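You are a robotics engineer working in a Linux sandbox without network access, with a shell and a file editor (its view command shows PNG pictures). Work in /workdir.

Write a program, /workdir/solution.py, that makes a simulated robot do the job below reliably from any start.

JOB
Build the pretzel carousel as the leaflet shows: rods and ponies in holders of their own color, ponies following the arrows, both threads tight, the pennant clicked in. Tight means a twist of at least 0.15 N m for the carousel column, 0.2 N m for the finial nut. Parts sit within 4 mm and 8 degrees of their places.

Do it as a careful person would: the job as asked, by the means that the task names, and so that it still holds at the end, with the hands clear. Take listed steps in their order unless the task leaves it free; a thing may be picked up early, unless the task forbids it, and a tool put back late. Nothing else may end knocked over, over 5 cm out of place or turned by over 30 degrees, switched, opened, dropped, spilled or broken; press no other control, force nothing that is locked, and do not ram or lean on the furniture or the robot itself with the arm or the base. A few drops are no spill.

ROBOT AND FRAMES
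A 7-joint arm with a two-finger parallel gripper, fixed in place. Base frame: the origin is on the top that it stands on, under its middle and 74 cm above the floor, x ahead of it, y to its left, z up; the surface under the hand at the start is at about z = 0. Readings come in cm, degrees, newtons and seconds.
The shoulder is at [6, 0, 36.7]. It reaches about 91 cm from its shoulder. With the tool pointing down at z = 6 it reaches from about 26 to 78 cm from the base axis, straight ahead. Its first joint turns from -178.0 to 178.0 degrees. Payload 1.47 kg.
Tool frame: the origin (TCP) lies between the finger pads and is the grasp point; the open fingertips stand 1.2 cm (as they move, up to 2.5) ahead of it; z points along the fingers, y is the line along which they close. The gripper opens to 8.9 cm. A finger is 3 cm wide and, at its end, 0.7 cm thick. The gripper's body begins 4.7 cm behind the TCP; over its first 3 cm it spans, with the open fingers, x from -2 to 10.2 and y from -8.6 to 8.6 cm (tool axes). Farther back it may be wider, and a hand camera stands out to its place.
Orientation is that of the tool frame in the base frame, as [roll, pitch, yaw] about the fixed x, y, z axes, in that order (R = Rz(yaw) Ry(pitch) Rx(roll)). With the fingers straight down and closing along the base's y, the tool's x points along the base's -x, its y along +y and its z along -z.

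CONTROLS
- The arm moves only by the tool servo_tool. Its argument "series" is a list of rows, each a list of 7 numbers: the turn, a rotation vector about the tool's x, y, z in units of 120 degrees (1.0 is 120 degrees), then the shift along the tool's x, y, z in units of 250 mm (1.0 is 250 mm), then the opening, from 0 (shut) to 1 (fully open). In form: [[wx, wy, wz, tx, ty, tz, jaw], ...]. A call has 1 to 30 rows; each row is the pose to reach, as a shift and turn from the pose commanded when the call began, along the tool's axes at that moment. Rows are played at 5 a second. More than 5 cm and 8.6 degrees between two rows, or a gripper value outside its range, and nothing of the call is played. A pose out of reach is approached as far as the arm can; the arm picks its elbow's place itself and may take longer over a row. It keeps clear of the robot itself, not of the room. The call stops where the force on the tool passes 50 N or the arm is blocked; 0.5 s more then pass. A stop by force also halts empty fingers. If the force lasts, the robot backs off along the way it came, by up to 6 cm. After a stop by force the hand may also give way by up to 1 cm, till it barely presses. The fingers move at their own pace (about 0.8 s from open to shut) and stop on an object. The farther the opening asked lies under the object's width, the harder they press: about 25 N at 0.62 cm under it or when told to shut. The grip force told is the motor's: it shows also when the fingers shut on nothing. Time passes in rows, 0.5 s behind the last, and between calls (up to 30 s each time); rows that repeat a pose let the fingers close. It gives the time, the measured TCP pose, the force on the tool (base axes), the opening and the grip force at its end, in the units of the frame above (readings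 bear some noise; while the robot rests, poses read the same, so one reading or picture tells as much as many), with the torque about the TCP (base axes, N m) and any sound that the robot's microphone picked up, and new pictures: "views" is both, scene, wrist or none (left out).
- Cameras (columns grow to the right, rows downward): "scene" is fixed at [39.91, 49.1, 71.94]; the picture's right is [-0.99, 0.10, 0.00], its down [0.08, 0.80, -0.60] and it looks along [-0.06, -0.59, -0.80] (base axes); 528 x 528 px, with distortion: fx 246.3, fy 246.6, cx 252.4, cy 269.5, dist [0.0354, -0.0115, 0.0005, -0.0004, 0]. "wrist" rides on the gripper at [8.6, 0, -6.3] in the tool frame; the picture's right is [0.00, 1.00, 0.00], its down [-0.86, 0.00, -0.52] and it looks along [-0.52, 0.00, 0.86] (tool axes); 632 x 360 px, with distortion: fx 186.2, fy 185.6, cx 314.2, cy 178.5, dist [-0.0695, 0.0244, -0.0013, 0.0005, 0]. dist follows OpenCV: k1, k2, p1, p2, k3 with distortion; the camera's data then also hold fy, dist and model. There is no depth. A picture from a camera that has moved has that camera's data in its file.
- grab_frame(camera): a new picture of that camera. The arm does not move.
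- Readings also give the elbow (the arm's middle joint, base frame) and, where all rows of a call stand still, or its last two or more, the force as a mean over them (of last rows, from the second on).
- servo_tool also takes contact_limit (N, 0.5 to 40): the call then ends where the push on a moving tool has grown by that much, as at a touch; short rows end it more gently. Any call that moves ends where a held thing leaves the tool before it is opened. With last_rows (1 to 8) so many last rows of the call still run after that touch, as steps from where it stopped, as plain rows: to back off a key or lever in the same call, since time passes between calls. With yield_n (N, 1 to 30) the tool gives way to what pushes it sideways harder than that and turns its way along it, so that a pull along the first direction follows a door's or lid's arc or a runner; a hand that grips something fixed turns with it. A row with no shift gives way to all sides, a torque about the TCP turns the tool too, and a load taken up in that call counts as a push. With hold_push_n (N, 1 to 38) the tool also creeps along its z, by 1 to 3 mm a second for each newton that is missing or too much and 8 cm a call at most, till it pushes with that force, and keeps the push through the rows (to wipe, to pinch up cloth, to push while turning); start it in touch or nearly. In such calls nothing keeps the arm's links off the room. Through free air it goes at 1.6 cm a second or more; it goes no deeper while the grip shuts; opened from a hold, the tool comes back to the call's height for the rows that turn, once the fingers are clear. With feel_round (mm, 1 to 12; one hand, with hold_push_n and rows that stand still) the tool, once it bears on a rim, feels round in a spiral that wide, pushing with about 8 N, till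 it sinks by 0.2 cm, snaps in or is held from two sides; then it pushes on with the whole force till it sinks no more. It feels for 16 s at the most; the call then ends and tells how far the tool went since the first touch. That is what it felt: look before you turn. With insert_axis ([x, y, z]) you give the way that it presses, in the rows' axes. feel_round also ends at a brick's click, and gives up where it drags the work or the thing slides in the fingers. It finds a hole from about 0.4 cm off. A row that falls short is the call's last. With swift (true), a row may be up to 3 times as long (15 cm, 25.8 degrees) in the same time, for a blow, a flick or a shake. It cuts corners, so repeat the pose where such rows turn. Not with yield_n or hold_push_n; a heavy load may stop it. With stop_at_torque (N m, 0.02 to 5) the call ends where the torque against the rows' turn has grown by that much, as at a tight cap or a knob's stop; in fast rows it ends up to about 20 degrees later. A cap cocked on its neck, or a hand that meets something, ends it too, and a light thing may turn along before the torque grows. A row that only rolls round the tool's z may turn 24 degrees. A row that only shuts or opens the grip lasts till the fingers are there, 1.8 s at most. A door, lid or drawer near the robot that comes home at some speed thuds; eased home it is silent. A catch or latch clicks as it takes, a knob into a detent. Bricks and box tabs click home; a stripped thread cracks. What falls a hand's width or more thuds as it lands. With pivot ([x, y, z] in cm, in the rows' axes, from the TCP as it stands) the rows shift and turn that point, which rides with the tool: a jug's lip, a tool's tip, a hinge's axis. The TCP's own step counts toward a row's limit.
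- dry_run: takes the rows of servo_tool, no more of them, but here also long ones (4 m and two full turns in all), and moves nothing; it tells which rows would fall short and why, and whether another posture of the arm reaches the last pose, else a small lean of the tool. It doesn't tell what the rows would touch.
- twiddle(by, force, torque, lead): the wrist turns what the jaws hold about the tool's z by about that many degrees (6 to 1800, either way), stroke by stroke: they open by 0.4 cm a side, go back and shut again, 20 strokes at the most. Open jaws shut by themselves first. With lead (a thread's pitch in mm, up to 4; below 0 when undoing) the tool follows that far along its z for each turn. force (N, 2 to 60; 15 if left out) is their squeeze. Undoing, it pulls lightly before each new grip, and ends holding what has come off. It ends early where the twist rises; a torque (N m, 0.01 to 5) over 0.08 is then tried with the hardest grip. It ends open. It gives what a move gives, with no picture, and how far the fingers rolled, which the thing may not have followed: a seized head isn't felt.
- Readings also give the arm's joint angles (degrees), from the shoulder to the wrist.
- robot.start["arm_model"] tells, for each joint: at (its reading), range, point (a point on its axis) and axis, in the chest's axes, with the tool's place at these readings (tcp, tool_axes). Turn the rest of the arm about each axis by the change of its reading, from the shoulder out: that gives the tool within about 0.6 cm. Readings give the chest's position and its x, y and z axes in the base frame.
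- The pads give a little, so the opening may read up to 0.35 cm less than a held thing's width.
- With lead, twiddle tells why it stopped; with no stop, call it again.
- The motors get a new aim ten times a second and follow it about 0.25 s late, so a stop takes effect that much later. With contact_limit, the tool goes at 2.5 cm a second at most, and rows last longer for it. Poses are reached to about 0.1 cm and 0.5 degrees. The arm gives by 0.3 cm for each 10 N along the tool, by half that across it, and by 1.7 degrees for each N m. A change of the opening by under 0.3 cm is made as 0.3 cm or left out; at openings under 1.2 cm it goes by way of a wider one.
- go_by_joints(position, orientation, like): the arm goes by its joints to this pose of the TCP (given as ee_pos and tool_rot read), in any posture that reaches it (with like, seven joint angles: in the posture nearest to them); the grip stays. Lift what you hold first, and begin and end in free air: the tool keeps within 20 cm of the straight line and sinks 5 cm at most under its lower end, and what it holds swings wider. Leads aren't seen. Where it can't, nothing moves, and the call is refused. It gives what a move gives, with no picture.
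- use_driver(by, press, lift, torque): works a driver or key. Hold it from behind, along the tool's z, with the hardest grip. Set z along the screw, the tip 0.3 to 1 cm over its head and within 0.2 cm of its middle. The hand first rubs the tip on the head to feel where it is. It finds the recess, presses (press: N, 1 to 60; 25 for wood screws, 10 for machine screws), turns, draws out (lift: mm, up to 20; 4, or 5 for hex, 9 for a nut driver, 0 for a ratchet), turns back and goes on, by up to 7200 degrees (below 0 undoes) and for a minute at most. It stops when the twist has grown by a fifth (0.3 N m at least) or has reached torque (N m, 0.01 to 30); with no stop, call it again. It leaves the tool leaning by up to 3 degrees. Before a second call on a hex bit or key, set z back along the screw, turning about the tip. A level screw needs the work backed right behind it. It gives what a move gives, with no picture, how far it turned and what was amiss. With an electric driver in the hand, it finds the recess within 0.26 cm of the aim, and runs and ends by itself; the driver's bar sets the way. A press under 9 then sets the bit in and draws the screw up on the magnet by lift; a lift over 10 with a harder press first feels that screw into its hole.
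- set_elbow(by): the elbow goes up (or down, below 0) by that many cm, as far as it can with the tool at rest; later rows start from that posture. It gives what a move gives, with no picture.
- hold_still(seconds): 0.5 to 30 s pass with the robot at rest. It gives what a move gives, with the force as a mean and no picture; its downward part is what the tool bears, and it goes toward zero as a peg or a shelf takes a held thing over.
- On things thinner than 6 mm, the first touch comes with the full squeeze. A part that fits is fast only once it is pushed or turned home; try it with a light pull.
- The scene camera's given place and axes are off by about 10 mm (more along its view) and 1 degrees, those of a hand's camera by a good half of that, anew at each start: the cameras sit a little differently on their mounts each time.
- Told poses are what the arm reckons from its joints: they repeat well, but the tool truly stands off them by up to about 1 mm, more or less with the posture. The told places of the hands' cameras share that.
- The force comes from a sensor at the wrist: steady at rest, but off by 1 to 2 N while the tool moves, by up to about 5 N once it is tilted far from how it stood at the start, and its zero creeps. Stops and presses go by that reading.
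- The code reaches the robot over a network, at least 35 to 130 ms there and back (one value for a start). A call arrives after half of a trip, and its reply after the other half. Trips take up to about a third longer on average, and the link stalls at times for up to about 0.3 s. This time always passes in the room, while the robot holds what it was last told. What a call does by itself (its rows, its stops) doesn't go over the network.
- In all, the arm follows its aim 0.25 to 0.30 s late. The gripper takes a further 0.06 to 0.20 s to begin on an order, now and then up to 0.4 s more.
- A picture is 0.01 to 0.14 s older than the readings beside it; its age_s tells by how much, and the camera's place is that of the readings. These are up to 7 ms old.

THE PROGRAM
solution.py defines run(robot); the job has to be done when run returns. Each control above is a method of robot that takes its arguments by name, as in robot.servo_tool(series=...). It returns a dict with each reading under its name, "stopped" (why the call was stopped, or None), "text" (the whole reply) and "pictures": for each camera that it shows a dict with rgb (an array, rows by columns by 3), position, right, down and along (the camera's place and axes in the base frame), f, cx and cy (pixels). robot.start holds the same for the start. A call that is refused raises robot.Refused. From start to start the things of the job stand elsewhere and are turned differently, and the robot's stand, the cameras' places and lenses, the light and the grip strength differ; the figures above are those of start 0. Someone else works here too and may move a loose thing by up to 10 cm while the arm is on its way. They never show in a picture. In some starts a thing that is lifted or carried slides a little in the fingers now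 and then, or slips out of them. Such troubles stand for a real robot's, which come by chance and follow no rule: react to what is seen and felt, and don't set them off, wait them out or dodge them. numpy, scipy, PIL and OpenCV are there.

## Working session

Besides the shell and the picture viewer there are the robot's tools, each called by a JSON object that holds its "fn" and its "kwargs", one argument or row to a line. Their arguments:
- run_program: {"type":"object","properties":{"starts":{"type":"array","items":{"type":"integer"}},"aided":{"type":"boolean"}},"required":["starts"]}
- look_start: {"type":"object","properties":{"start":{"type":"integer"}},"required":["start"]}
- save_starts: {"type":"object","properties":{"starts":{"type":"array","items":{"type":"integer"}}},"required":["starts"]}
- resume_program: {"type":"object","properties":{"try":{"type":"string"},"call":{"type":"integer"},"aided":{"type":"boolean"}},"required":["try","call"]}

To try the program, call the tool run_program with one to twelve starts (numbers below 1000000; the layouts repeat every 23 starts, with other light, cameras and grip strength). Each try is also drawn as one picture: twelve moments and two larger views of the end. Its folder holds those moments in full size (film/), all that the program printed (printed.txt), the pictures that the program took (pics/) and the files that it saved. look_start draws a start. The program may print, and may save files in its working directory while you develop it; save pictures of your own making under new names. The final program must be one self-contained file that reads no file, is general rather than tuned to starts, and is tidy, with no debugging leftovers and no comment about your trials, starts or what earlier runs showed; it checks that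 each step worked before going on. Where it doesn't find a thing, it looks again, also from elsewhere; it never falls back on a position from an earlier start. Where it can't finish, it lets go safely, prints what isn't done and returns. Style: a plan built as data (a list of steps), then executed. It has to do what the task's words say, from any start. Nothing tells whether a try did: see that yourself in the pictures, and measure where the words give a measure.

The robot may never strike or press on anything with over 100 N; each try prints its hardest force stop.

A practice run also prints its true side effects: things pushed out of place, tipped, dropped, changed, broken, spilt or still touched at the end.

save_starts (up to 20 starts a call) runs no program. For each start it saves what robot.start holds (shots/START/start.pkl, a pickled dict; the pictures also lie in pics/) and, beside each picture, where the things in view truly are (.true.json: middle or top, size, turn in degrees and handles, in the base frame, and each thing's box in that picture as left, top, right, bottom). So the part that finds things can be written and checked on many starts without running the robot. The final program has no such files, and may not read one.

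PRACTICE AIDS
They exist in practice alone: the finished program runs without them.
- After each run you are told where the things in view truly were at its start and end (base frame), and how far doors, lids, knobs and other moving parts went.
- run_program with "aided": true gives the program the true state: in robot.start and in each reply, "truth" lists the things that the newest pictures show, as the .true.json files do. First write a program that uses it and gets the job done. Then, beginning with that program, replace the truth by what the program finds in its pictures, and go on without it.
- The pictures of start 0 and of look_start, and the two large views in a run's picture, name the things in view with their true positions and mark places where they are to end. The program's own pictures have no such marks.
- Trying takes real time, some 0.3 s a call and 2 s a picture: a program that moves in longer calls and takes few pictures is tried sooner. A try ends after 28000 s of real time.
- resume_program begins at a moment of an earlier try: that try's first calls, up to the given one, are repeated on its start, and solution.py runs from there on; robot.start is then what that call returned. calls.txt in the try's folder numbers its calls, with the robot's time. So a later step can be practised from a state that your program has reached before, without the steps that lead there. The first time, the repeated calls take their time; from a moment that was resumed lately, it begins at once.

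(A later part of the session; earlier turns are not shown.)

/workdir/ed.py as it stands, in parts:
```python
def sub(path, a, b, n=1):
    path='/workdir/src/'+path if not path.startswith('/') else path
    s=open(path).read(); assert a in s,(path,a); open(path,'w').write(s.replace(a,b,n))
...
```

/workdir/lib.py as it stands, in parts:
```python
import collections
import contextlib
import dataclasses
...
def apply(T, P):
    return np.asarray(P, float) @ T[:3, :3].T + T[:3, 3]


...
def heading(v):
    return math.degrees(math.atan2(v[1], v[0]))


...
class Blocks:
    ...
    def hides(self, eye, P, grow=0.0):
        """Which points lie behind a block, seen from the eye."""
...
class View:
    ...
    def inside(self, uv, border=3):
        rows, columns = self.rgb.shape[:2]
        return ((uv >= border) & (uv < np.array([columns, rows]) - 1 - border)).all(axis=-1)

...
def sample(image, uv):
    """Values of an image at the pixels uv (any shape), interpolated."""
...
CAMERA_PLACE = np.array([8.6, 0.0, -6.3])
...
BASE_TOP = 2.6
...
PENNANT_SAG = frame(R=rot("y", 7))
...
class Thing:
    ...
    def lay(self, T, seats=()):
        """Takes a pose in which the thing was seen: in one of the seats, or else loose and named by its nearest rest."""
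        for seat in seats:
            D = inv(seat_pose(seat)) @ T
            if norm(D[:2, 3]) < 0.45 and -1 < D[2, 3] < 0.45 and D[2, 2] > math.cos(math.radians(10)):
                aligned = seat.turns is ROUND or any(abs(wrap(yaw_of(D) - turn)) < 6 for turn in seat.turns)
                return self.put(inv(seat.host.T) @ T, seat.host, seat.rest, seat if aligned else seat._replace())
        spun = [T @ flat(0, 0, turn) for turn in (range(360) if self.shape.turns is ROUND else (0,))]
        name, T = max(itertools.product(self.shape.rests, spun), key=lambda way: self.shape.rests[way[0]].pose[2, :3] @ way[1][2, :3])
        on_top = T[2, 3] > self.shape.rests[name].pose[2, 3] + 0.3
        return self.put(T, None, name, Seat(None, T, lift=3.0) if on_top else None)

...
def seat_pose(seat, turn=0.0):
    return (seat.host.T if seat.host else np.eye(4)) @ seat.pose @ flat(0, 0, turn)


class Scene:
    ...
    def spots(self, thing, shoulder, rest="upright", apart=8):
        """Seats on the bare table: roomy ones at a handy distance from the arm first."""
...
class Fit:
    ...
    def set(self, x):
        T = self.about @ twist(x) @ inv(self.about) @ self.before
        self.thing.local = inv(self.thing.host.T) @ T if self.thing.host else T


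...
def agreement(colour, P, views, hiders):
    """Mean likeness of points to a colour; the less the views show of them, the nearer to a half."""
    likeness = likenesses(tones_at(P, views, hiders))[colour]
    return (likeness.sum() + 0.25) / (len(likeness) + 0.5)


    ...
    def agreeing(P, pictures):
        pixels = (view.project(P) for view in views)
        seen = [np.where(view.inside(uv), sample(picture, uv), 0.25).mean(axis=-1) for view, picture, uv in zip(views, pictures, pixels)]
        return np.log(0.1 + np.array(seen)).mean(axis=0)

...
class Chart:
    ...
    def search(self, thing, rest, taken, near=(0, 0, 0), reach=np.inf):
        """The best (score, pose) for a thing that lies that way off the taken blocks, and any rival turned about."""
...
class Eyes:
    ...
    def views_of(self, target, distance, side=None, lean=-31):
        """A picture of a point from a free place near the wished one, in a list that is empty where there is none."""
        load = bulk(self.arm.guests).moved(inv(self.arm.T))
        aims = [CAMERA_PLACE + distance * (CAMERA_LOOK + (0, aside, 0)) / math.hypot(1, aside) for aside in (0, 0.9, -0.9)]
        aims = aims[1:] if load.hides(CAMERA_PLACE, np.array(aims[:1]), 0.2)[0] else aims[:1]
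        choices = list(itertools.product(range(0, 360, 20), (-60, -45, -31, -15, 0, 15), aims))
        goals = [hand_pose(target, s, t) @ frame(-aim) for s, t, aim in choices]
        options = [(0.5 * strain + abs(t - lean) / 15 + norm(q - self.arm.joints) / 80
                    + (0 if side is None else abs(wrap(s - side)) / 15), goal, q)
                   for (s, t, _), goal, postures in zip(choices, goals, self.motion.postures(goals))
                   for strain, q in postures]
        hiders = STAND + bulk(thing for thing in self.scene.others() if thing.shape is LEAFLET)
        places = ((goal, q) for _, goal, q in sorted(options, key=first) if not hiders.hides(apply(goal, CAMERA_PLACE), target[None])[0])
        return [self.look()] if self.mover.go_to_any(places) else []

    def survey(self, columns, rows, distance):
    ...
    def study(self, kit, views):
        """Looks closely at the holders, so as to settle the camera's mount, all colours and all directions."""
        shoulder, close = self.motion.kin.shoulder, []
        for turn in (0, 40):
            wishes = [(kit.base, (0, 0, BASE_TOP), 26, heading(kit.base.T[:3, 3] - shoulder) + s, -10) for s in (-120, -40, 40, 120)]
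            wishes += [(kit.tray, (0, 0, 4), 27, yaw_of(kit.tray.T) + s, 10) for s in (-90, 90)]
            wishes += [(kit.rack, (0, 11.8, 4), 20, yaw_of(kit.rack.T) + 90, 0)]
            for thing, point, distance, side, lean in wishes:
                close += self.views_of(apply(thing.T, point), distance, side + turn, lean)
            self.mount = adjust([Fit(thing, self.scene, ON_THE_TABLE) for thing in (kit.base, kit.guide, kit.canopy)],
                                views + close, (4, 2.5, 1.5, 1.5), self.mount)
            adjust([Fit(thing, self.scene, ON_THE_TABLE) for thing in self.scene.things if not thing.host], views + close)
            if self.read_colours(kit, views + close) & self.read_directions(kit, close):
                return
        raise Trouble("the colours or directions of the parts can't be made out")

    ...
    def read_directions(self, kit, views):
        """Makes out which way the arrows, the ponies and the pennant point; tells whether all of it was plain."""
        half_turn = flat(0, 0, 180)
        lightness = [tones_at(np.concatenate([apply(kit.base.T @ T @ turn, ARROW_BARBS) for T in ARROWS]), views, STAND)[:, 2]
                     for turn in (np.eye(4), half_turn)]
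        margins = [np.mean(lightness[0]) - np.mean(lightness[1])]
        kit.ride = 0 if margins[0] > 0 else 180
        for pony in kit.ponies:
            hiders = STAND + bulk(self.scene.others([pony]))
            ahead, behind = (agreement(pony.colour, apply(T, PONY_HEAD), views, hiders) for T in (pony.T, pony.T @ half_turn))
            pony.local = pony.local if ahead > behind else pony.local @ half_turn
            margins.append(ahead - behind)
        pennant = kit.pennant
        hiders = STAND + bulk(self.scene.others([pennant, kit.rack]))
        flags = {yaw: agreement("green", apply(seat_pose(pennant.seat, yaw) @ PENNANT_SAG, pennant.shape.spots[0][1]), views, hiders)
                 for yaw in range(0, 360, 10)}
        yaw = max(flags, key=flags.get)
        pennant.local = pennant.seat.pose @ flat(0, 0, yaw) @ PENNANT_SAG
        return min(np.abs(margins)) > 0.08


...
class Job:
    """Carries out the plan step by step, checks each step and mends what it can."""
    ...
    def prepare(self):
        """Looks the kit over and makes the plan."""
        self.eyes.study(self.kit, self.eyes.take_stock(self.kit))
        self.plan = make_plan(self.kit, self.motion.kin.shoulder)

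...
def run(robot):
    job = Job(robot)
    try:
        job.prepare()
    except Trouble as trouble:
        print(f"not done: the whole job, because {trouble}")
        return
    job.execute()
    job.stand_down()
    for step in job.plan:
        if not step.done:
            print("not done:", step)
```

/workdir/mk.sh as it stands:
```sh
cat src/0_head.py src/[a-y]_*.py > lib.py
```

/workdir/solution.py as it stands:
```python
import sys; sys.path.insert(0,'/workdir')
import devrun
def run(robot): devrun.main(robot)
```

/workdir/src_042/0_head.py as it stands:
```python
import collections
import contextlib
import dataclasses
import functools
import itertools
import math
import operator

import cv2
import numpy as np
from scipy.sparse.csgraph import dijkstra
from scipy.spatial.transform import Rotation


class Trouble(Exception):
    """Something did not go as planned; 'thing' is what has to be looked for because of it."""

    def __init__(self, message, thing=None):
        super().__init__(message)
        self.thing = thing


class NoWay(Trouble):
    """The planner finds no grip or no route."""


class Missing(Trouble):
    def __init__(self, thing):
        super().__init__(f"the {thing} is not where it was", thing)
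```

```bash
cd /workdir && cat src/f_shapes* src/h_search*
```

```text
# ---------------------------------------------------------------- the kit's shapes (cm, z up from each part's foot)

ROUND = tuple(range(0, 360, 15))
LEANS = (-45, -30, -15, 0, 15, 30, 45)
FLANKS = {"on its left": 1, "on its right": -1}
EDGEWISE = frame(R=rot("x", 90))

# 'swivel' is the yaw by which the shutting fingers turn the thing, 'brush' how far they may have to edge other things aside.
Grip = collections.namedtuple("Grip", "pose width opening cost swivel brush", defaults=(0.0, 0.0, 0.0))
Rest = collections.namedtuple("Rest", "pose grips")


def pinches(point, width, sides, leans=LEANS, best=0, cost=0.0, short=0.0):
    """Grips round a vertical through the point, with the fingers' lowest corner at the point's height."""
    grips = []
    for side, lean in itertools.product(sides, leans):
        corner = 1.2 * np.clip(lean / 35, -1, 1)
        offset = polar(short * np.sign(lean), side, (1.5 - abs(corner)) * abs(math.sin(math.radians(lean))))
        pose = hand_pose(point + offset, side, lean) @ frame((-corner, 0, -tip_reach(width)))
        grips.append(Grip(pose, width, round(width + 1.2, 1), cost + (abs(lean - best) / 30) ** 2))
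    return grips


def snatches(contacts, middle, width, closing, angles, cost=0.0):
    """Rough grips from all round the y axis of the turn 'closing', with the fingertips just past the points of contact."""
    grips = []
    for angle, flip, depth, brush in itertools.product(angles, (0, 180), (0, 0.25, 0.9), (0, 0.3)):
        R = closing @ rot("y", angle) @ rot("z", flip)
        place = (*(middle @ R)[:2], (contacts @ R)[:, 2].max() + depth - tip_reach(width))
        grips.append(Grip(frame(R @ place, R), width, round(width + 1.2 - 1.7 * brush, 1),
                          cost + 0.5 / (depth + 0.25) + 8 * brush, brush=brush))
    return grips


def edge_snatches(profile):
    """Rough grips on the rim of a flat thing in the x-z plane, wherever the pads meet two points that face each other."""
    rim = np.insert(np.linspace(profile, np.roll(profile, -1, axis=0), 8).reshape(-1, 2), 1, 0, axis=1)
    grips = []
    for angle, offset in itertools.product(range(0, 180, 10), np.arange(-7, 7, 0.6)):
        closing = rot("y", angle) @ rot("z", 90)
        _, along, across = (rim @ closing).T
        swept, pressed = (np.abs(across - offset) < half for half in (1.75, 1.25))
        low, high = along[swept].min(initial=9), along[swept].max(initial=-9)
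        pairs = itertools.product(*(np.flatnonzero(pressed & (np.abs(along - end) < 0.05)) for end in (low, high)))
        skew, pair = min(((abs(across[i] - across[j]), [i, j]) for i, j in pairs), default=(9, None))
        if skew < 0.27 * (high - low) and high - low > 1.5:
            grips += snatches(rim[pair], closing @ (0, (low + high) / 2, offset), round(high - low, 1), closing,
                              (70, 90, 110, 250, 270, 290), 1 + 10 * skew / (high - low))
    return grips


def rest(grips, pose=np.eye(4)):
    """A way to lie on the table; the grips are given as it lies there."""
    return Rest(pose, [grip._replace(pose=inv(pose) @ grip.pose) for grip in grips])


def on_its_side(height, tilt=90.0):
    return frame((0, 0, height), rot("y", tilt))


class Shape:
    """solids give the outline, blocks the bulk, spots the colours seen from afar and body those seen from close by;
    turns are the yaws that leave it the same. The jaws shut by 'squeeze' under its width: a little for what is brittle.
    The rough grips serve to pick it up however it has fallen."""

    def __init__(self, solids, blocks, spots, turns=(0,), rests=None, squeeze=FULL_OPENING, body=None, rough=()):
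        self.solids, self.blocks, self.turns, self.squeeze = solids, blocks, turns, squeeze
        self.spots, self.body = ([(colour, np.array(P, float)) for colour, P in groups] for groups in (spots, body or spots))
        self.rests = rests or {"upright": rest([])}
        self.rough = rough or [grip for way in self.rests.values() for grip in way.grips]
        self.balls = blocks.balls()


def stack(*tiers):
    return sum((cylinder(*tier) for tier in tiers), Blocks())


def on_axis(*heights):
    return [(0, 0, z) for z in heights]


BASE_TOP = 2.6
SLOTS = [flat(0, 0, 60 * k) @ flat(7.44, 0, 90, BASE_TOP) for k in range(6)]
CUPS = [flat(0, 0, 60 * k + 30) @ flat(4.01, 0, 0, BASE_TOP) for k in range(6)]
ARROWS = [flat(0, 0, 60 * k + 30) @ flat(7.85, 0, 90, BASE_TOP) for k in range(6)]
POCKET = rectangle(1.05, 0.39)[::-1]
SLOT_RIM = [(x, y, 1.2) for x in (-0.9, 0, 0.9) for y in (-0.55, 0.55)]
CUP_RIM = ring(0.9, 1.6, 6)

BASE = Shape(
    [Lathe([(9.2, 0), (9.2, BASE_TOP), (0, BASE_TOP)], pitch=0.8)]
    + [Prism(outline, 0, 1.2, T) for T in SLOTS for outline in (rectangle(1.41, 0.75), POCKET)]
    + [Lathe([(1.075, 0), (1.075, 1.62), (0.8, 1.62), (0.55, 0)], T) for T in CUPS],
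    stack((9.2, 0, BASE_TOP), (0.4, BASE_TOP, 3.9))
    + sum((box(-1.41, 1.41, -0.75, 0.75, 0, 1.2, T) for T in SLOTS), Blocks())
    + sum((cylinder(1.075, 0, 1.62, T) for T in CUPS), Blocks()),
    [("brown", np.r_[ring(1.8, BASE_TOP, 6), ring(6.3, BASE_TOP, 6, 30), ring(8.5, BASE_TOP, 12, 15)]),
     ("paint", np.concatenate([apply(T, SLOT_RIM[::5]) for T in SLOTS])),
     ("candy", np.concatenate([apply(T, CUP_RIM[::3]) for T in CUPS]))],
    turns=range(0, 360, 60),
    rests={"upright": rest(pinches((0, 0, 2.8), 0.8, ROUND))})

COLUMN = Shape(
    [Lathe([(0, 0), (1.47, 0), (1.47, 1.6), (1.12, 1.6), (1.12, 7.8), (0.8, 7.8), (0.8, 14), (0.39, 14),
            (0.39, 17.1), (0, 17.1)])],
    stack((1.47, 0, 1.6), (1.12, 1.6, 7.8), (0.8, 7.8, 14), (0.39, 14, 17.1)),
    [("brass", [(0, y, 0.8) for y in (-0.8, 0, 0.8)]), ("candy", [(0, y, z) for y in (-0.6, 0.6) for z in (2.5, 4, 5.5, 7)]),
     ("white", on_axis(9, 10.5, 12, 13.3))],
    turns=ROUND,
    rests={"lying": rest([grip for along, width, cost in ((6, 2.2, 0), (3.6, 2.2, 1), (10.1, 1.6, 2))
                          for grip in pinches((along, 0, 0.25), width, (0, 180), cost=cost)], on_its_side(1.47, 93)),
           "upright": rest(pinches((0, 0, 11.3), 1.6, ROUND) + pinches((0, 0, 5.2), 2.2, ROUND, (-45, 45), cost=0.5))})

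GUIDE_HOLES = ring(4, 0, 6, 30)

GUIDE = Shape(
    [Lathe([(0.85, 0), (5.5, 0), (5.5, 0.5), (1.39, 0.5), (1.39, 2), (0.85, 2), (0.85, 0)])]
    + [Lathe([(2, 0.5), (0.95, 0.5), (0.95, 0), (2, 0)], frame(p)) for p in GUIDE_HOLES],
    stack((5.5, 0, 0.5), (1.39, 0.5, 2)),
    [("brass", np.r_[ring(2.2, 0.5, 6), ring(4.4, 0.5, 6), ring(4.9, 0.5, 12, 15)]), ("table", GUIDE_HOLES)],
    turns=range(0, 360, 60),
    rests={"upright": rest(pinches((0, 0, 0.7), 2.7, ROUND, (-45, -36, -25, 25, 36, 45), best=-10))})

ROD = Shape(
    [Lathe([(0, 0), (0.55, 0), (0.55, 3.0), (0.72, 3.3), (0.72, 11.7)], pitch=0.5),
     Lathe([polar(0.72, a)[:2] + (0, 11.68) for a in (-15, 10, 30, 50, 70, 90)], pitch=0.15)],
    stack((0.55, 0, 3.2), (0.72, 3.2, 11.85), (0.45, 11.85, 12.25)),
    [("own", on_axis(4.5, 6.5, 8.5, 10, 11.5))],
    turns=ROUND,
    rests={"upright": rest(pinches((0, 0, 10.3), 1.4, ROUND, best=8)),
           "lying": rest([grip for along, height, cost in ((10.5, 0.15, 0), (10.5, 0.45, 1), (8.5, 0.15, 3), (6, 0.15, 5))
                          for grip in pinches((along, 0, height), 1.4, (0, 180), cost=cost)], on_its_side(0.72))},
    squeeze=0.38,
    body=[("own", on_axis(3.8, 5.5, 7, 8.5, 10, 11.9)), ("baked", on_axis(0.5, 1.5, 2.6))])

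PONY_PROFILE = [
    (-2.32, 3.19), (-2.09, 3.73), (-1.86, 3.68), (-1.87, 2.93), (-2.19, 2.23), (-2.21, 1.53), (-1.88, 1.53), (-1.75, 2.22),
    (-1.15, 2.89), (-0.32, 2.89), (-0.32, 1.5), (-1, 1.39), (-1, 0), (1, 0), (1, 1.39), (0.32, 1.5), (0.32, 2.88),
    (1.09, 2.87), (1.41, 2.1), (1.3, 1.48), (1.59, 1.47), (1.84, 2.09), (1.63, 2.82), (2.12, 2.8), (2.41, 2.27),
    (2.61, 2.32), (2.45, 3.04), (1.74, 3.54), (1.81, 4.64), (2.31, 4.42), (2.63, 4.52), (2.64, 4.77), (1.94, 5.65),
    (1.85, 5.99), (1.54, 5.69), (0.98, 5.41), (0.36, 4.4), (-0.8, 4.3), (-1.29, 4.34), (-1.6, 4.17), (-2.15, 4.23),
    (-2.61, 3.74), (-2.68, 2.9)]
SADDLE = [(-0.82, 4.3), (-0.8, 3.42), (-0.24, 3.21), (0.31, 3.42), (0.35, 4.4)]


NOSE_TO_TAIL = (pinches((0, 0, 1.9), 5.3, (90, 270), LEANS + (-38, -22, 22, 38))
                + pinches((0, 0, 1.4), 5.3, (90, 270), LEANS + (-38, -22, 22, 38), cost=0.8)
                + pinches((0, 0, 1.9), 5.3, (90, 270), (-45, -38, 12, 15, 18, 30, 38), cost=2.0, short=0.6)
                + pinches((0, 0, 1.9), 5.3, (90, 270), (12,), cost=3.0, short=1.2))


def lying_pony(side):
    """The rest on one of its flanks. From the table it is taken straight from above; the slanting grips with which
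    it can be stood up reach past it, so they serve only on a perch."""
    pose = frame((0, 0, 0.4), rot("x", -90 * side))
    straight = rest(pinches((0, side * 3.45, 0.12), 5.3, (90, 270), (-5, 0, 5))
                    + pinches((0, side * -0.3, 0.12), 2.0, (90, 270), (0,), cost=1.0), pose).grips
    slanting = NOSE_TO_TAIL + pinches((0, 0, 1.9), 5.3, (90, 270), (-60, -52, 52, 60))
    return Rest(pose, [grip for grip in straight + slanting if (pose @ grip.pose)[2, 2] < -0.45])


PONY = Shape(
    [Prism(PONY_PROFILE, -0.4, 0.4, EDGEWISE, faces=(1, -1))]
    + [Prism(SADDLE, 0.4 * face, 0.4 * face, EDGEWISE, faces=(face,)) for face in (1, -1)],
    box(-1.0, 1.0, -0.35, 0.35, 0, 1.4) + box(-0.32, 0.32, -0.35, 0.35, 1.4, 2.85) + box(-2.6, 2.6, -0.4, 0.4, 2.85, 4.2)
    + box(0.8, 2.3, -0.4, 0.4, 4.2, 5.6) + cylinder(0.2, 4.2, 6.0),
    [("own", [(-1.4, 0, 3.6), (0.8, 0, 3.5), (1.25, 0, 4.2), (1.5, 0, 5.1)])],
    rests={"upright": rest(NOSE_TO_TAIL + pinches((-0.2, 0, 2.9), 0.8, (0, 180), cost=1.5)),
           **{name: lying_pony(side) for name, side in FLANKS.items()}},
    squeeze=0.45,
    body=[("own", [(-2.35, 0, 3.7), (-1.4, 0, 3.6), (0.8, 0, 3.5), (1.25, 0, 4.2), (1.5, 0, 5.2), (2.3, 0, 4.75),
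                   (-1.95, 0, 2.1), (1.6, 0, 2.1)]), ("brass", [(0, 0, 2.2), (-0.65, 0, 0.5), (0.65, 0, 0.5)])],
    rough=snatches([(2.65, 0, 4.7), (-2.65, 0, 3.4), (2.6, 0, 2.3)], (0, 0, 3.5), 5.3, rot("z", 90), ROUND)
    + snatches([(-0.8, 0, 3.6), (0.4, 0, 4.2), (0.4, 0, 3.0)], (0, 0, 3.6), 0.8, np.eye(3), ROUND)
    + edge_snatches(PONY_PROFILE))

CANOPY = Shape(
    [Lathe([(9.1, 0), (9.2, 0), (9.2, 1.6), (4.8, 3.9), (1.28, 4.6), (1.28, 5.8), (0.45, 5.8), (0.45, 4.6)], pitch=0.4)],
    stack((9.2, 0, 1.6), (8.2, 1.6, 2.5), (6.5, 2.5, 3.4), (4.8, 3.4, 4.1), (2.6, 4.1, 4.55), (1.28, 4.55, 5.8)),
    [("candy", np.r_[ring(3.2, 4.2, 7), ring(6, 3.3, 11)]), ("candy", ring(8.3, 2.1, 17)), ("pink", ring(7, 2.8, 21)),
     ("brass", ring(0.8, 5.8, 4))],
    turns=ROUND,
    rests={"upright": rest(pinches((0, 0, 4.72), 2.55, ROUND, best=-10))})

NUT = Shape(
    [Lathe([(0, 0), (1.38, 0), (1.38, 1.37), (0.8, 1.75), (0.8, 2.7), (0.46, 2.7), (0.3, 2.4)], pitch=0.2)],
    stack((1.38, 0, 1.4), (0.8, 1.4, 2.7)),
    [("brass", ring(0.85, 1.2, 6))],
    turns=ROUND,
    rests={"upright": rest(pinches((0, 0, 0.2), 2.7, ROUND)),
           "lying": rest(pinches((2.1, 0, 0.12), 2.7, (0, 180), (-45, 45)), on_its_side(1.38))})

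PENNANT = Shape(
    [Lathe([(0, 0), (0.27, 0), (0.27, 4.45), (0, 4.45)], pitch=0.2),
     Prism([(0.27, 2.15), (3.5, 3.0), (0.27, 4.2)], -0.17, 0.17, EDGEWISE, 0.2, (1, -1))],
    cylinder(0.27, 0, 4.45) + box(0.3, 1.7, -0.15, 0.15, 2.45, 3.8) + box(1.7, 3.1, -0.15, 0.15, 2.8, 3.3),
    [("green", [(0.6, 0, 2.6), (0.6, 0, 3.7), (1.6, 0, 3.1), (2.6, 0, 3.05)])],
    rests={"upright": rest([grip._replace(opening=opening, swivel=swivel)
                            for size, opening in ((0, 2.2), (35, 2.4), (35, 3.4), (55, 3.0), (55, 3.8), (55, 4.6))
                            for swivel in {size, -size}
                            for grip in pinches((0, 0, 2.0), 0.6, (swivel, swivel + 180), LEANS + (-38, 38), cost=size / 12)]),
           **{name: rest(pinches((1.62, 3.0 * side, 0.1), 3.7, (90, 270)), frame((0, 0, 0.27), rot("x", -90 * side)))
              for name, side in FLANKS.items()}})

PENNANT_PUSHES = [grip._replace(opening=0) for grip in pinches((0, 0, 4.9), 0, ROUND, (-15, 0, 15))]

SOCKETS = [flat(0, 7.6 - 3.8 * k, 0, 1.2) for k in range(6)]
PERCHES = [flat(0, 5.7 - 3.8 * k, yaw, 3.0) for k in range(5) for yaw in (0, 180)]
PENNANT_SOCKET = flat(0, 11.8, 0, 1.27)
PENNANT_SAG = frame(R=rot("y", 7))

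RACK = Shape(
    [Prism([(-2.4, -13.25), (2.4, -13.25), (2.4, 13.75), (-2.4, 13.75)], 0, 1.2, pitch=0.6, faces=(1, -1))],
    box(-2.4, 2.4, -13.25, 13.75, 0, 1.2) + cylinder(0.7, 1.2, 2.3, flat(0, 11.8))
    + sum((cylinder(1.05, 0, 1.8, T) for T in SOCKETS), Blocks()),
    [("wood", [(x, y, 1.2) for x in (-1.7, 1.7) for y in np.linspace(-12.3, 12.8, 9)]),
     ("wood", [(-1.3, 12.8, 1.2), (0, 13.1, 1.2), (1.3, 12.8, 1.2)])])

STALLS = [flat(x, y, 0, 1.0) for x in (-4.3, 4.3) for y in (-6, 0, 6)]

TRAY = Shape(
    [Prism(rectangle(7.77, 8.42), 0, 0.9, pitch=0.6, faces=(1, -1))]
    + [Prism(outline, -0.1, 0.91, T) for T in STALLS for outline in (rectangle(1.34, 0.68), POCKET)],
    box(-7.8, 7.8, -8.5, 8.5, 0, 0.95) + sum((box(-1.4, 1.4, -0.72, 0.72, 0, 0.95, T) for T in STALLS), Blocks()),
    [("wood", [(x, y, 1) for x in (-7, -3.5, 0, 3.5, 7) for y in (-7.7, -3, 3, 7.7)])],
    turns=(0, 180))

PEG_BLOCK = Shape(
    [Prism(rectangle(3.2, 3.2), 0, 1.2, faces=(1, -1))],
    box(-3.2, 3.2, -3.2, 3.2, 0, 1.2) + cylinder(0.4, 1.2, 2.4),
    [("wood", [(x, y, 1.2) for x in (-2.4, 0, 2.4) for y in (-2.4, 0, 2.4) if x or y])],
    turns=range(0, 360, 90))

SHEET = frame(R=rot("x", 61))

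LEAFLET = Shape(
    [Prism([(-21, 0), (21, 0), (21, 30.4), (-21, 30.4)], -0.1, 0, SHEET, 1.5, (1, -1))],
    box(-21, 21, 0, 30.4, -0.6, 0, SHEET) + box(-21, 21, 1, 19.3, 0, 0.5) + box(-14, 14, 0, 24, -8, 0, SHEET),
    [("white", apply(SHEET, [(x, y, 0) for x in np.linspace(-20, 20, 9) for y in rows])) for rows in ((1.2,), (9, 18, 28))]
    + [("white", apply(SHEET, [(x, y, 0) for y in (1.2, 4, 7)])) for x in (-20, 20)]
    + [("table", [(x, -1.2, 0) for x in np.linspace(-20, 20, 9)]), ("inside", [(-12, 15, 0), (12, 15, 0)])])

SLIM = (ROD, COLUMN, PENNANT)
CARRIERS = (BASE, RACK, TRAY, PEG_BLOCK)


# ---------------------------------------------------------------- finding things by their colours

CELL = 0.5
BORDER = 70


def colour_spots(things):
    """The things' coloured points that show from above, in groups of one colour (base frame)."""
    spots = collections.defaultdict(list)
    for thing in things:
        cover = bulk(other for other in things if other is not thing)
        for k, (colour, P) in enumerate(thing.painted(thing.shape.spots + thing.marks)):
            shown = ~cover.hides(thing.T[:3, 3] + 500 * UP, P + 0.3 * UP)
            if shown.any() and not (colour == "green" and thing.host):
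                spots[colour, thing.name, k].append(P[shown])
    return [(key[0], np.concatenate(P)) for key, P in spots.items()]


def tones_at(P, views, hiders):
    """The tones of those points that the views show."""
    seen = []
    for view in views:
        uv = view.project(P)
        seen.append(sample(view.tone, uv[view.inside(uv) & ~(hiders + view.hand).hides(view.eye, P, 0.1)]))
    return np.concatenate(seen)


def agreement(colour, P, views, hiders):
    """Mean likeness of points to a colour; the less the views show of them, the nearer to a half."""
    likeness = likenesses(tones_at(P, views, hiders))[colour]
    return (likeness.sum() + 0.25) / (len(likeness) + 0.5)


def clear_of(hiders, view):
    """A picture that is 1 where the view shows neither the hand nor the hiders."""
    rows, columns = view.rgb.shape[:2]
    rays = view.rays(grid(np.arange(2, columns, 4), np.arange(2, rows, 4))[..., :2])
    ends = view.eye + rays * (view.eye[2] / np.maximum(-rays[:, 2:], 0.2))
    hidden = (view.hand + hiders).hides(view.eye, ends, 0.4).reshape(-1, len(range(2, rows, 4))).T
    return cv2.resize(1 - hidden.astype(np.float32), (columns, rows))


def tumbled_poses(thing, views, others, places):
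    """Poses, any way up and at any of the places, that bring the thing's coloured points onto their colours.
    Other things may hide it, and those of its own colour must not be taken for it."""
    alike, rng = bulk(other for other in others if other.colour == thing.colour), np.random.default_rng(0)
    masks = [(clear_of(alike, view), 0.25 * (1 - clear_of(STAND + bulk(others), view))) for view in views]
    middle = np.concatenate([P for _, P in thing.shape.body]).mean(axis=0)
    groups = [(P - middle, [np.maximum(shown * view.likeness(colour), doubt) for view, (shown, doubt) in zip(views, masks)])
              for (colour, _), (_, P) in zip(thing.painted(thing.shape.body), thing.shape.body)]

    def agreeing(P, pictures):
        pixels = (view.project(P) for view in views)
        seen = [np.where(view.inside(uv), sample(picture, uv), 0.25).mean(axis=-1) for view, picture, uv in zip(views, pictures, pixels)]
        return np.log(0.1 + np.array(seen)).mean(axis=0)

    def score(p, turns):
        spread = [p[:, None] + P @ turns.as_matrix().transpose(0, 2, 1) for P, _ in groups]
        return sum(len(P[0]) * (agreeing(P, pictures) + np.minimum(0, P[..., 2].min(axis=1))) for P, (_, pictures) in zip(spread, groups))

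    seeds = places[np.argsort(-agreeing(places[:, None], groups[0][1]))[:60]]
    p, turns = rng.choice(seeds, 12000) + rng.normal(0, 0.7, (12000, 3)), Rotation.from_quat(rng.normal(size=(12000, 4)))
    best = np.argsort(-score(p, turns))[:120]
    for scale in (0.5, 0.35, 0.25, 0.15, 0.1):
        best = np.repeat(best, 30)
        jolt = rng.normal(0, scale, (len(best), 6)) * (np.arange(len(best)) % 30 > 0)[:, None]
        p, turns = p[best] + jolt[:, :3], Rotation.from_rotvec(0.5 * jolt[:, 3:]) * turns[best]
        scores = score(p, turns)
        best = np.arange(0, len(p), 30) + scores.reshape(-1, 30).argmax(axis=1)
    poses, body = [], np.concatenate([P for _, P in thing.shape.body])
    for k in best[np.argsort(-scores[best])]:
        T = frame(p[k], turns[int(k)].as_matrix()) @ frame(-middle)
        if all(np.abs(apply(T, body) - apply(other, body)).max() > 1 for other in poses):
            poses.append(T)
    return poses[:10]


class Chart:
    """What several views show over the table, as layers of colour at any height."""

    def __init__(self, table, views, hiders):
        self.table, self.views = table, views
        self.places = apply(table.T, grid(*(np.arange(-h, h, CELL) for h in table.half)))
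        self.layers = {("inside", 0): np.pad(np.ones(self.places.shape[:2], np.float32), BORDER)}
        self.clear = [clear_of(hiders, view) for view in views]

    def layer(self, colour, z):
        if (colour, z) not in self.layers:
            total, weight = 0.02, 0.1
            for view, clear in zip(self.views, self.clear):
                uv = view.project(self.places + z * UP)
                shown = view.inside(uv) * sample(clear, uv)
                total, weight = total + shown * sample(view.likeness(colour), uv), weight + shown
            self.layers[colour, z] = np.pad((total / weight).astype(np.float32), BORDER, constant_values=0.2)
        return self.layers[colour, z]

    def scores(self, spots, yaw):
        """How well the spots, turned by yaw, fit with their origin at each place on the table."""
        rows, columns = self.places.shape[:2]
        score = 1.0
        for colour, P, floor in spots:
            total = np.zeros((rows, columns), np.float32)
            for (i, j, _), z in zip(np.round(P @ rot("z", yaw).T / CELL).astype(int) + BORDER, np.round(P[:, 2] * 2) / 2):
                total += self.layer(colour, z)[i:i + rows, j:j + columns]
            score = score * (floor + (1.03 - floor) * total / len(P))
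        return score ** (1 / len(spots))

    def search(self, thing, rest, taken, near=(0, 0, 0), reach=np.inf):
        """The best (score, pose) for a thing that lies that way off the taken blocks, and any rival turned about."""
        before, thing.local = thing.local, thing.shape.rests[rest].pose
        spots, blocks = [(colour, P, 0.03) for colour, P in colour_spots(thing.family())], thing.blocks()
        thing.local = before
        around = grid(np.arange(-23, 23, 0.4), np.arange(-23, 23, 0.4)).reshape(-1, 3)
        around = around[np.abs(np.minimum(blocks.nearest(around + 0.4 * UP), blocks.nearest(around + 1.2 * UP)) - 1.2) < 0.2]
        spots.append(("table", around[np.argsort(np.arctan2(around[:, 1], around[:, 0]))][::max(1, len(around) // 28)], 0.28))
        allowed = taken.nearest(self.places.reshape(-1, 3) + 0.8 * UP).reshape(self.places.shape[:2]) > 0.3
        allowed &= np.linalg.norm((self.places - near)[..., :2], axis=-1) < reach
        period = 360 if rest != "upright" or thing.marks or thing.guests else 360 / len(thing.shape.turns)
        count = math.ceil(math.radians(period) * max(np.abs(P[:, :2]).max() for _, P, _ in spots) / 0.8)
        found = []
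        for yaw in np.arange(count) * period / count:
            score = self.scores(spots, yaw) * allowed
            k = np.unravel_index(np.argmax(score), score.shape)
            found.append((score[k], flat(*self.places[k][:2], yaw_of(self.table.T) + yaw) @ thing.shape.rests[rest].pose))
        found.sort(key=first, reverse=True)
        rivals = [result for result in found if result[0] > 0.75 * found[0][0] and turn_between(result[1], found[0][1]) > 100]
        return found[:1] + rivals[:1]
```

```bash
cd /workdir && awk '{ if (length($0)>130) print FILENAME": "FNR": "length($0) }' src/*.py; awk '{ if (length($0)>120) n++ } END {print n}' lib.py; python3 - <<'E'
import ast,re,collections
s=open('lib.py').read(); t=ast.parse(s)
words=collections.Counter(re.findall(r'[A-Za-z_][A-Za-z_0-9]*',s))
names=set()
for n in ast.walk(t):
    if isinstance(n,(ast.FunctionDef,ast.ClassDef)): names.add(n.name)
    if isinstance(n,ast.Name) and isinstance(n.ctx,ast.Store): names.add(n.id)
    if isinstance(n,ast.Attribute) and isinstance(n.ctx,ast.Store): names.add(n.attr)
    if isinstance(n,ast.arg): names.add(n.arg)
    if isinstance(n,ast.alias): names.add((n.asname or n.name).split('.')[0])
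print([n for n in names if words[n]<2])
# unused args / locals
for f in ast.walk(t):
    if isinstance(f,ast.FunctionDef):
        loads={n.id for n in ast.walk(f) if isinstance(n,ast.Name) and isinstance(n.ctx,ast.Load)}
        st={n.id for n in ast.walk(f) if isinstance(n,ast.Name) and isinstance(n.ctx,ast.Store)}|{a.arg for a in f.args.args}
        u=st-loads-{'_','self'}
        if u: print(f.name,u)
print([l for l in s.split('\n') if re.search(r'open\(|truth|pickle|print\(|\btrial|start \d',l)])
E
```

```text
src/g_fit.py: 49: 134
src/h_search.py: 54: 137
src/h_search.py: 59: 138
src/l_eyes.py: 52: 137
src/l_eyes.py: 205: 133
src/l_eyes.py: 243: 133
53
['__add__']
['        print("done:", step)', '                print(f"{step}: {trouble}")', '                    print(f"{step}: {further}")', '        print(f"not done: the whole job, because {trouble}")', '            print("not done:", step)']
```

```bash
cd /workdir && python3 - <<'E'
from ed import *
sub('0_head.py','import collections\n','''"""Builds the pretzel carousel.

The hand's camera surveys the table and fits a model of each part to its pictures (Eyes). The leaflet's steps are
then laid out as a list (make_plan) and carried out one by one (Job): grips and routes are chosen in the model
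(Planner, Motion), parts are taken and seated by sight and touch (Hands), and each step is checked before the next.
Lengths are in cm, angles in degrees, forces in N and twists in N m.
"""
import collections
''')
sub('q_job.py','''    job = Job(robot)
    try:
        job.prepare()''','''    try:
        job = Job(robot)
        job.prepare()''')
sub('g_fit.py','''        name, T = max(itertools.product(self.shape.rests, spun), key=lambda way: self.shape.rests[way[0]].pose[2, :3] @ way[1][2, :3])
        on_top = T[2, 3] > self.shape.rests[name].pose[2, 3] + 0.3
''','''        rests = self.shape.rests
        name, T = max(itertools.product(rests, spun), key=lambda way: rests[way[0]].pose[2, :3] @ way[1][2, :3])
        on_top = T[2, 3] > rests[name].pose[2, 3] + 0.3
''')
sub('h_search.py','''        seen = [np.where(view.inside(uv), sample(picture, uv), 0.25).mean(axis=-1) for view, picture, uv in zip(views, pictures, pixels)]
''','''        seen = [np.where(view.inside(uv), sample(picture, uv), 0.25).mean(axis=-1)
                for view, picture, uv in zip(views, pictures, pixels)]
''')
sub('h_search.py','''        return sum(len(P[0]) * (agreeing(P, pictures) + np.minimum(0, P[..., 2].min(axis=1))) for P, (_, pictures) in zip(spread, groups))
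''','''        return sum(len(P[0]) * (agreeing(P, pictures) + np.minimum(0, P[..., 2].min(axis=1)))
                   for P, (_, pictures) in zip(spread, groups))
''')
sub('l_eyes.py','''        places = ((goal, q) for _, goal, q in sorted(options, key=first) if not hiders.hides(apply(goal, CAMERA_PLACE), target[None])[0])
''','''        places = ((goal, q) for _, goal, q in sorted(options, key=first)
                  if not hiders.hides(apply(goal, CAMERA_PLACE), target[None])[0])
''')
sub('l_eyes.py','''            wishes = [(kit.base, (0, 0, BASE_TOP), 26, heading(kit.base.T[:3, 3] - shoulder) + s, -10) for s in (-120, -40, 40, 120)]
''','''            outward = heading(kit.base.T[:3, 3] - shoulder)
            wishes = [(kit.base, (0, 0, BASE_TOP), 26, outward + s, -10) for s in (-120, -40, 40, 120)]
''')
sub('l_eyes.py','''        flags = {yaw: agreement("green", apply(seat_pose(pennant.seat, yaw) @ PENNANT_SAG, pennant.shape.spots[0][1]), views, hiders)
''','''        cloth = apply(PENNANT_SAG, pennant.shape.spots[0][1])
        flags = {yaw: agreement("green", apply(seat_pose(pennant.seat, yaw), cloth), views, hiders)
''')
sub('f_shapes.py','''(0.35, 4.4)]


NOSE''','''(0.35, 4.4)]

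NOSE''')
E
sh mk.sh; tail -c 200 lib.py | cat -A | tail -4; python3 -c "import lib"; awk '{ if (length($0)>124) print FNR": "$0 }' lib.py; ls runs/043_start251 | grep -v "pkl" ; ls runs/043_start251/film runs/043_start251/pics | head -30; df -h /workdir | tail -1
```

```text
    job.stand_down()$
    for step in job.plan:$
        if not step.done:$
            print("not done:", step)$
243:             xs, ys, zs = (np.linspace(-1, 1, math.ceil(2 * max(h - r, 0) / pitch) + 1) * max(h - r, 0) for h in (hx, hy, hz))
607: # 'swivel' is the yaw by which the shutting fingers turn the thing, 'brush' how far they may have to edge other things aside.
667:         self.spots, self.body = ([(colour, np.array(P, float)) for colour, P in groups] for groups in (spots, body or spots))
706:     [("brass", [(0, y, 0.8) for y in (-0.8, 0, 0.8)]), ("candy", [(0, y, z) for y in (-0.6, 0.6) for z in (2.5, 4, 5.5, 7)]),
799:                             for grip in pinches((0, 0, 2.0), 0.6, (swivel, swivel + 180), LEANS + (-38, 38), cost=size / 12)]),
1051:             J[:, 6 * k:6 * k + 6], J[:, -6:] = slopes(fit.about @ twist(x[6 * k:6 * k + 6]), P, pull), -slopes(view.T, P, pull)
1187:         around = around[np.abs(np.minimum(blocks.nearest(around + 0.4 * UP), blocks.nearest(around + 1.2 * UP)) - 1.2) < 0.2]
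1188:         spots.append(("table", around[np.argsort(np.arctan2(around[:, 1], around[:, 0]))][::max(1, len(around) // 28)], 0.28))
1199:         rivals = [result for result in found if result[0] > 0.75 * found[0][0] and turn_between(result[1], found[0][1]) > 100]
1628:             thing.put(next((T for T in fall if below.gap(moved_balls(T, thing.shape.balls)) < 0.3), thing.T), rest=thing.rest)
1699:         lightness = [tones_at(np.concatenate([apply(kit.base.T @ T @ turn, ARROW_BARBS) for T in ARROWS]), views, STAND)[:, 2]
1705:             ahead, behind = (agreement(pony.colour, apply(T, PONY_HEAD), views, hiders) for T in (pony.T, pony.T @ half_turn))
2092:         if not self.touch_down(thing, goal(), seat.depth) and self.height_over(aim()) > (seat.depth / 2 if seat.host else 2.5):
calls.txt
film
film.png
log.txt
pics
printed.txt
solution.py
runs/043_start251/film:
00_0s.png
01_30s.png
02_78s.png
03_104s.png
04_135s.png
05_297s.png
06_376s.png
07_516s.png
08_638s.png
09_790s.png
10_1144s.png
11_1253s.png

runs/043_start251/pics:
000_scene.json
000_scene.png
000_wrist.json
000_wrist.png
003_wrist.json
003_wrist.png
006_wrist.json
006_wrist.png
008_wrist.json
008_wrist.png
012_wrist.json
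012_wrist.png
016_wrist.json
016_wrist.png
018_wrist.json
/dev/vda        252G   12G   71G  14% /
```

```bash
cd /workdir && cp -r src src_044 && cp lib.py solution.py && python3 -c "import solution; print('ok')" && wc -l solution.py
```

```text
ok
2431 solution.py
```

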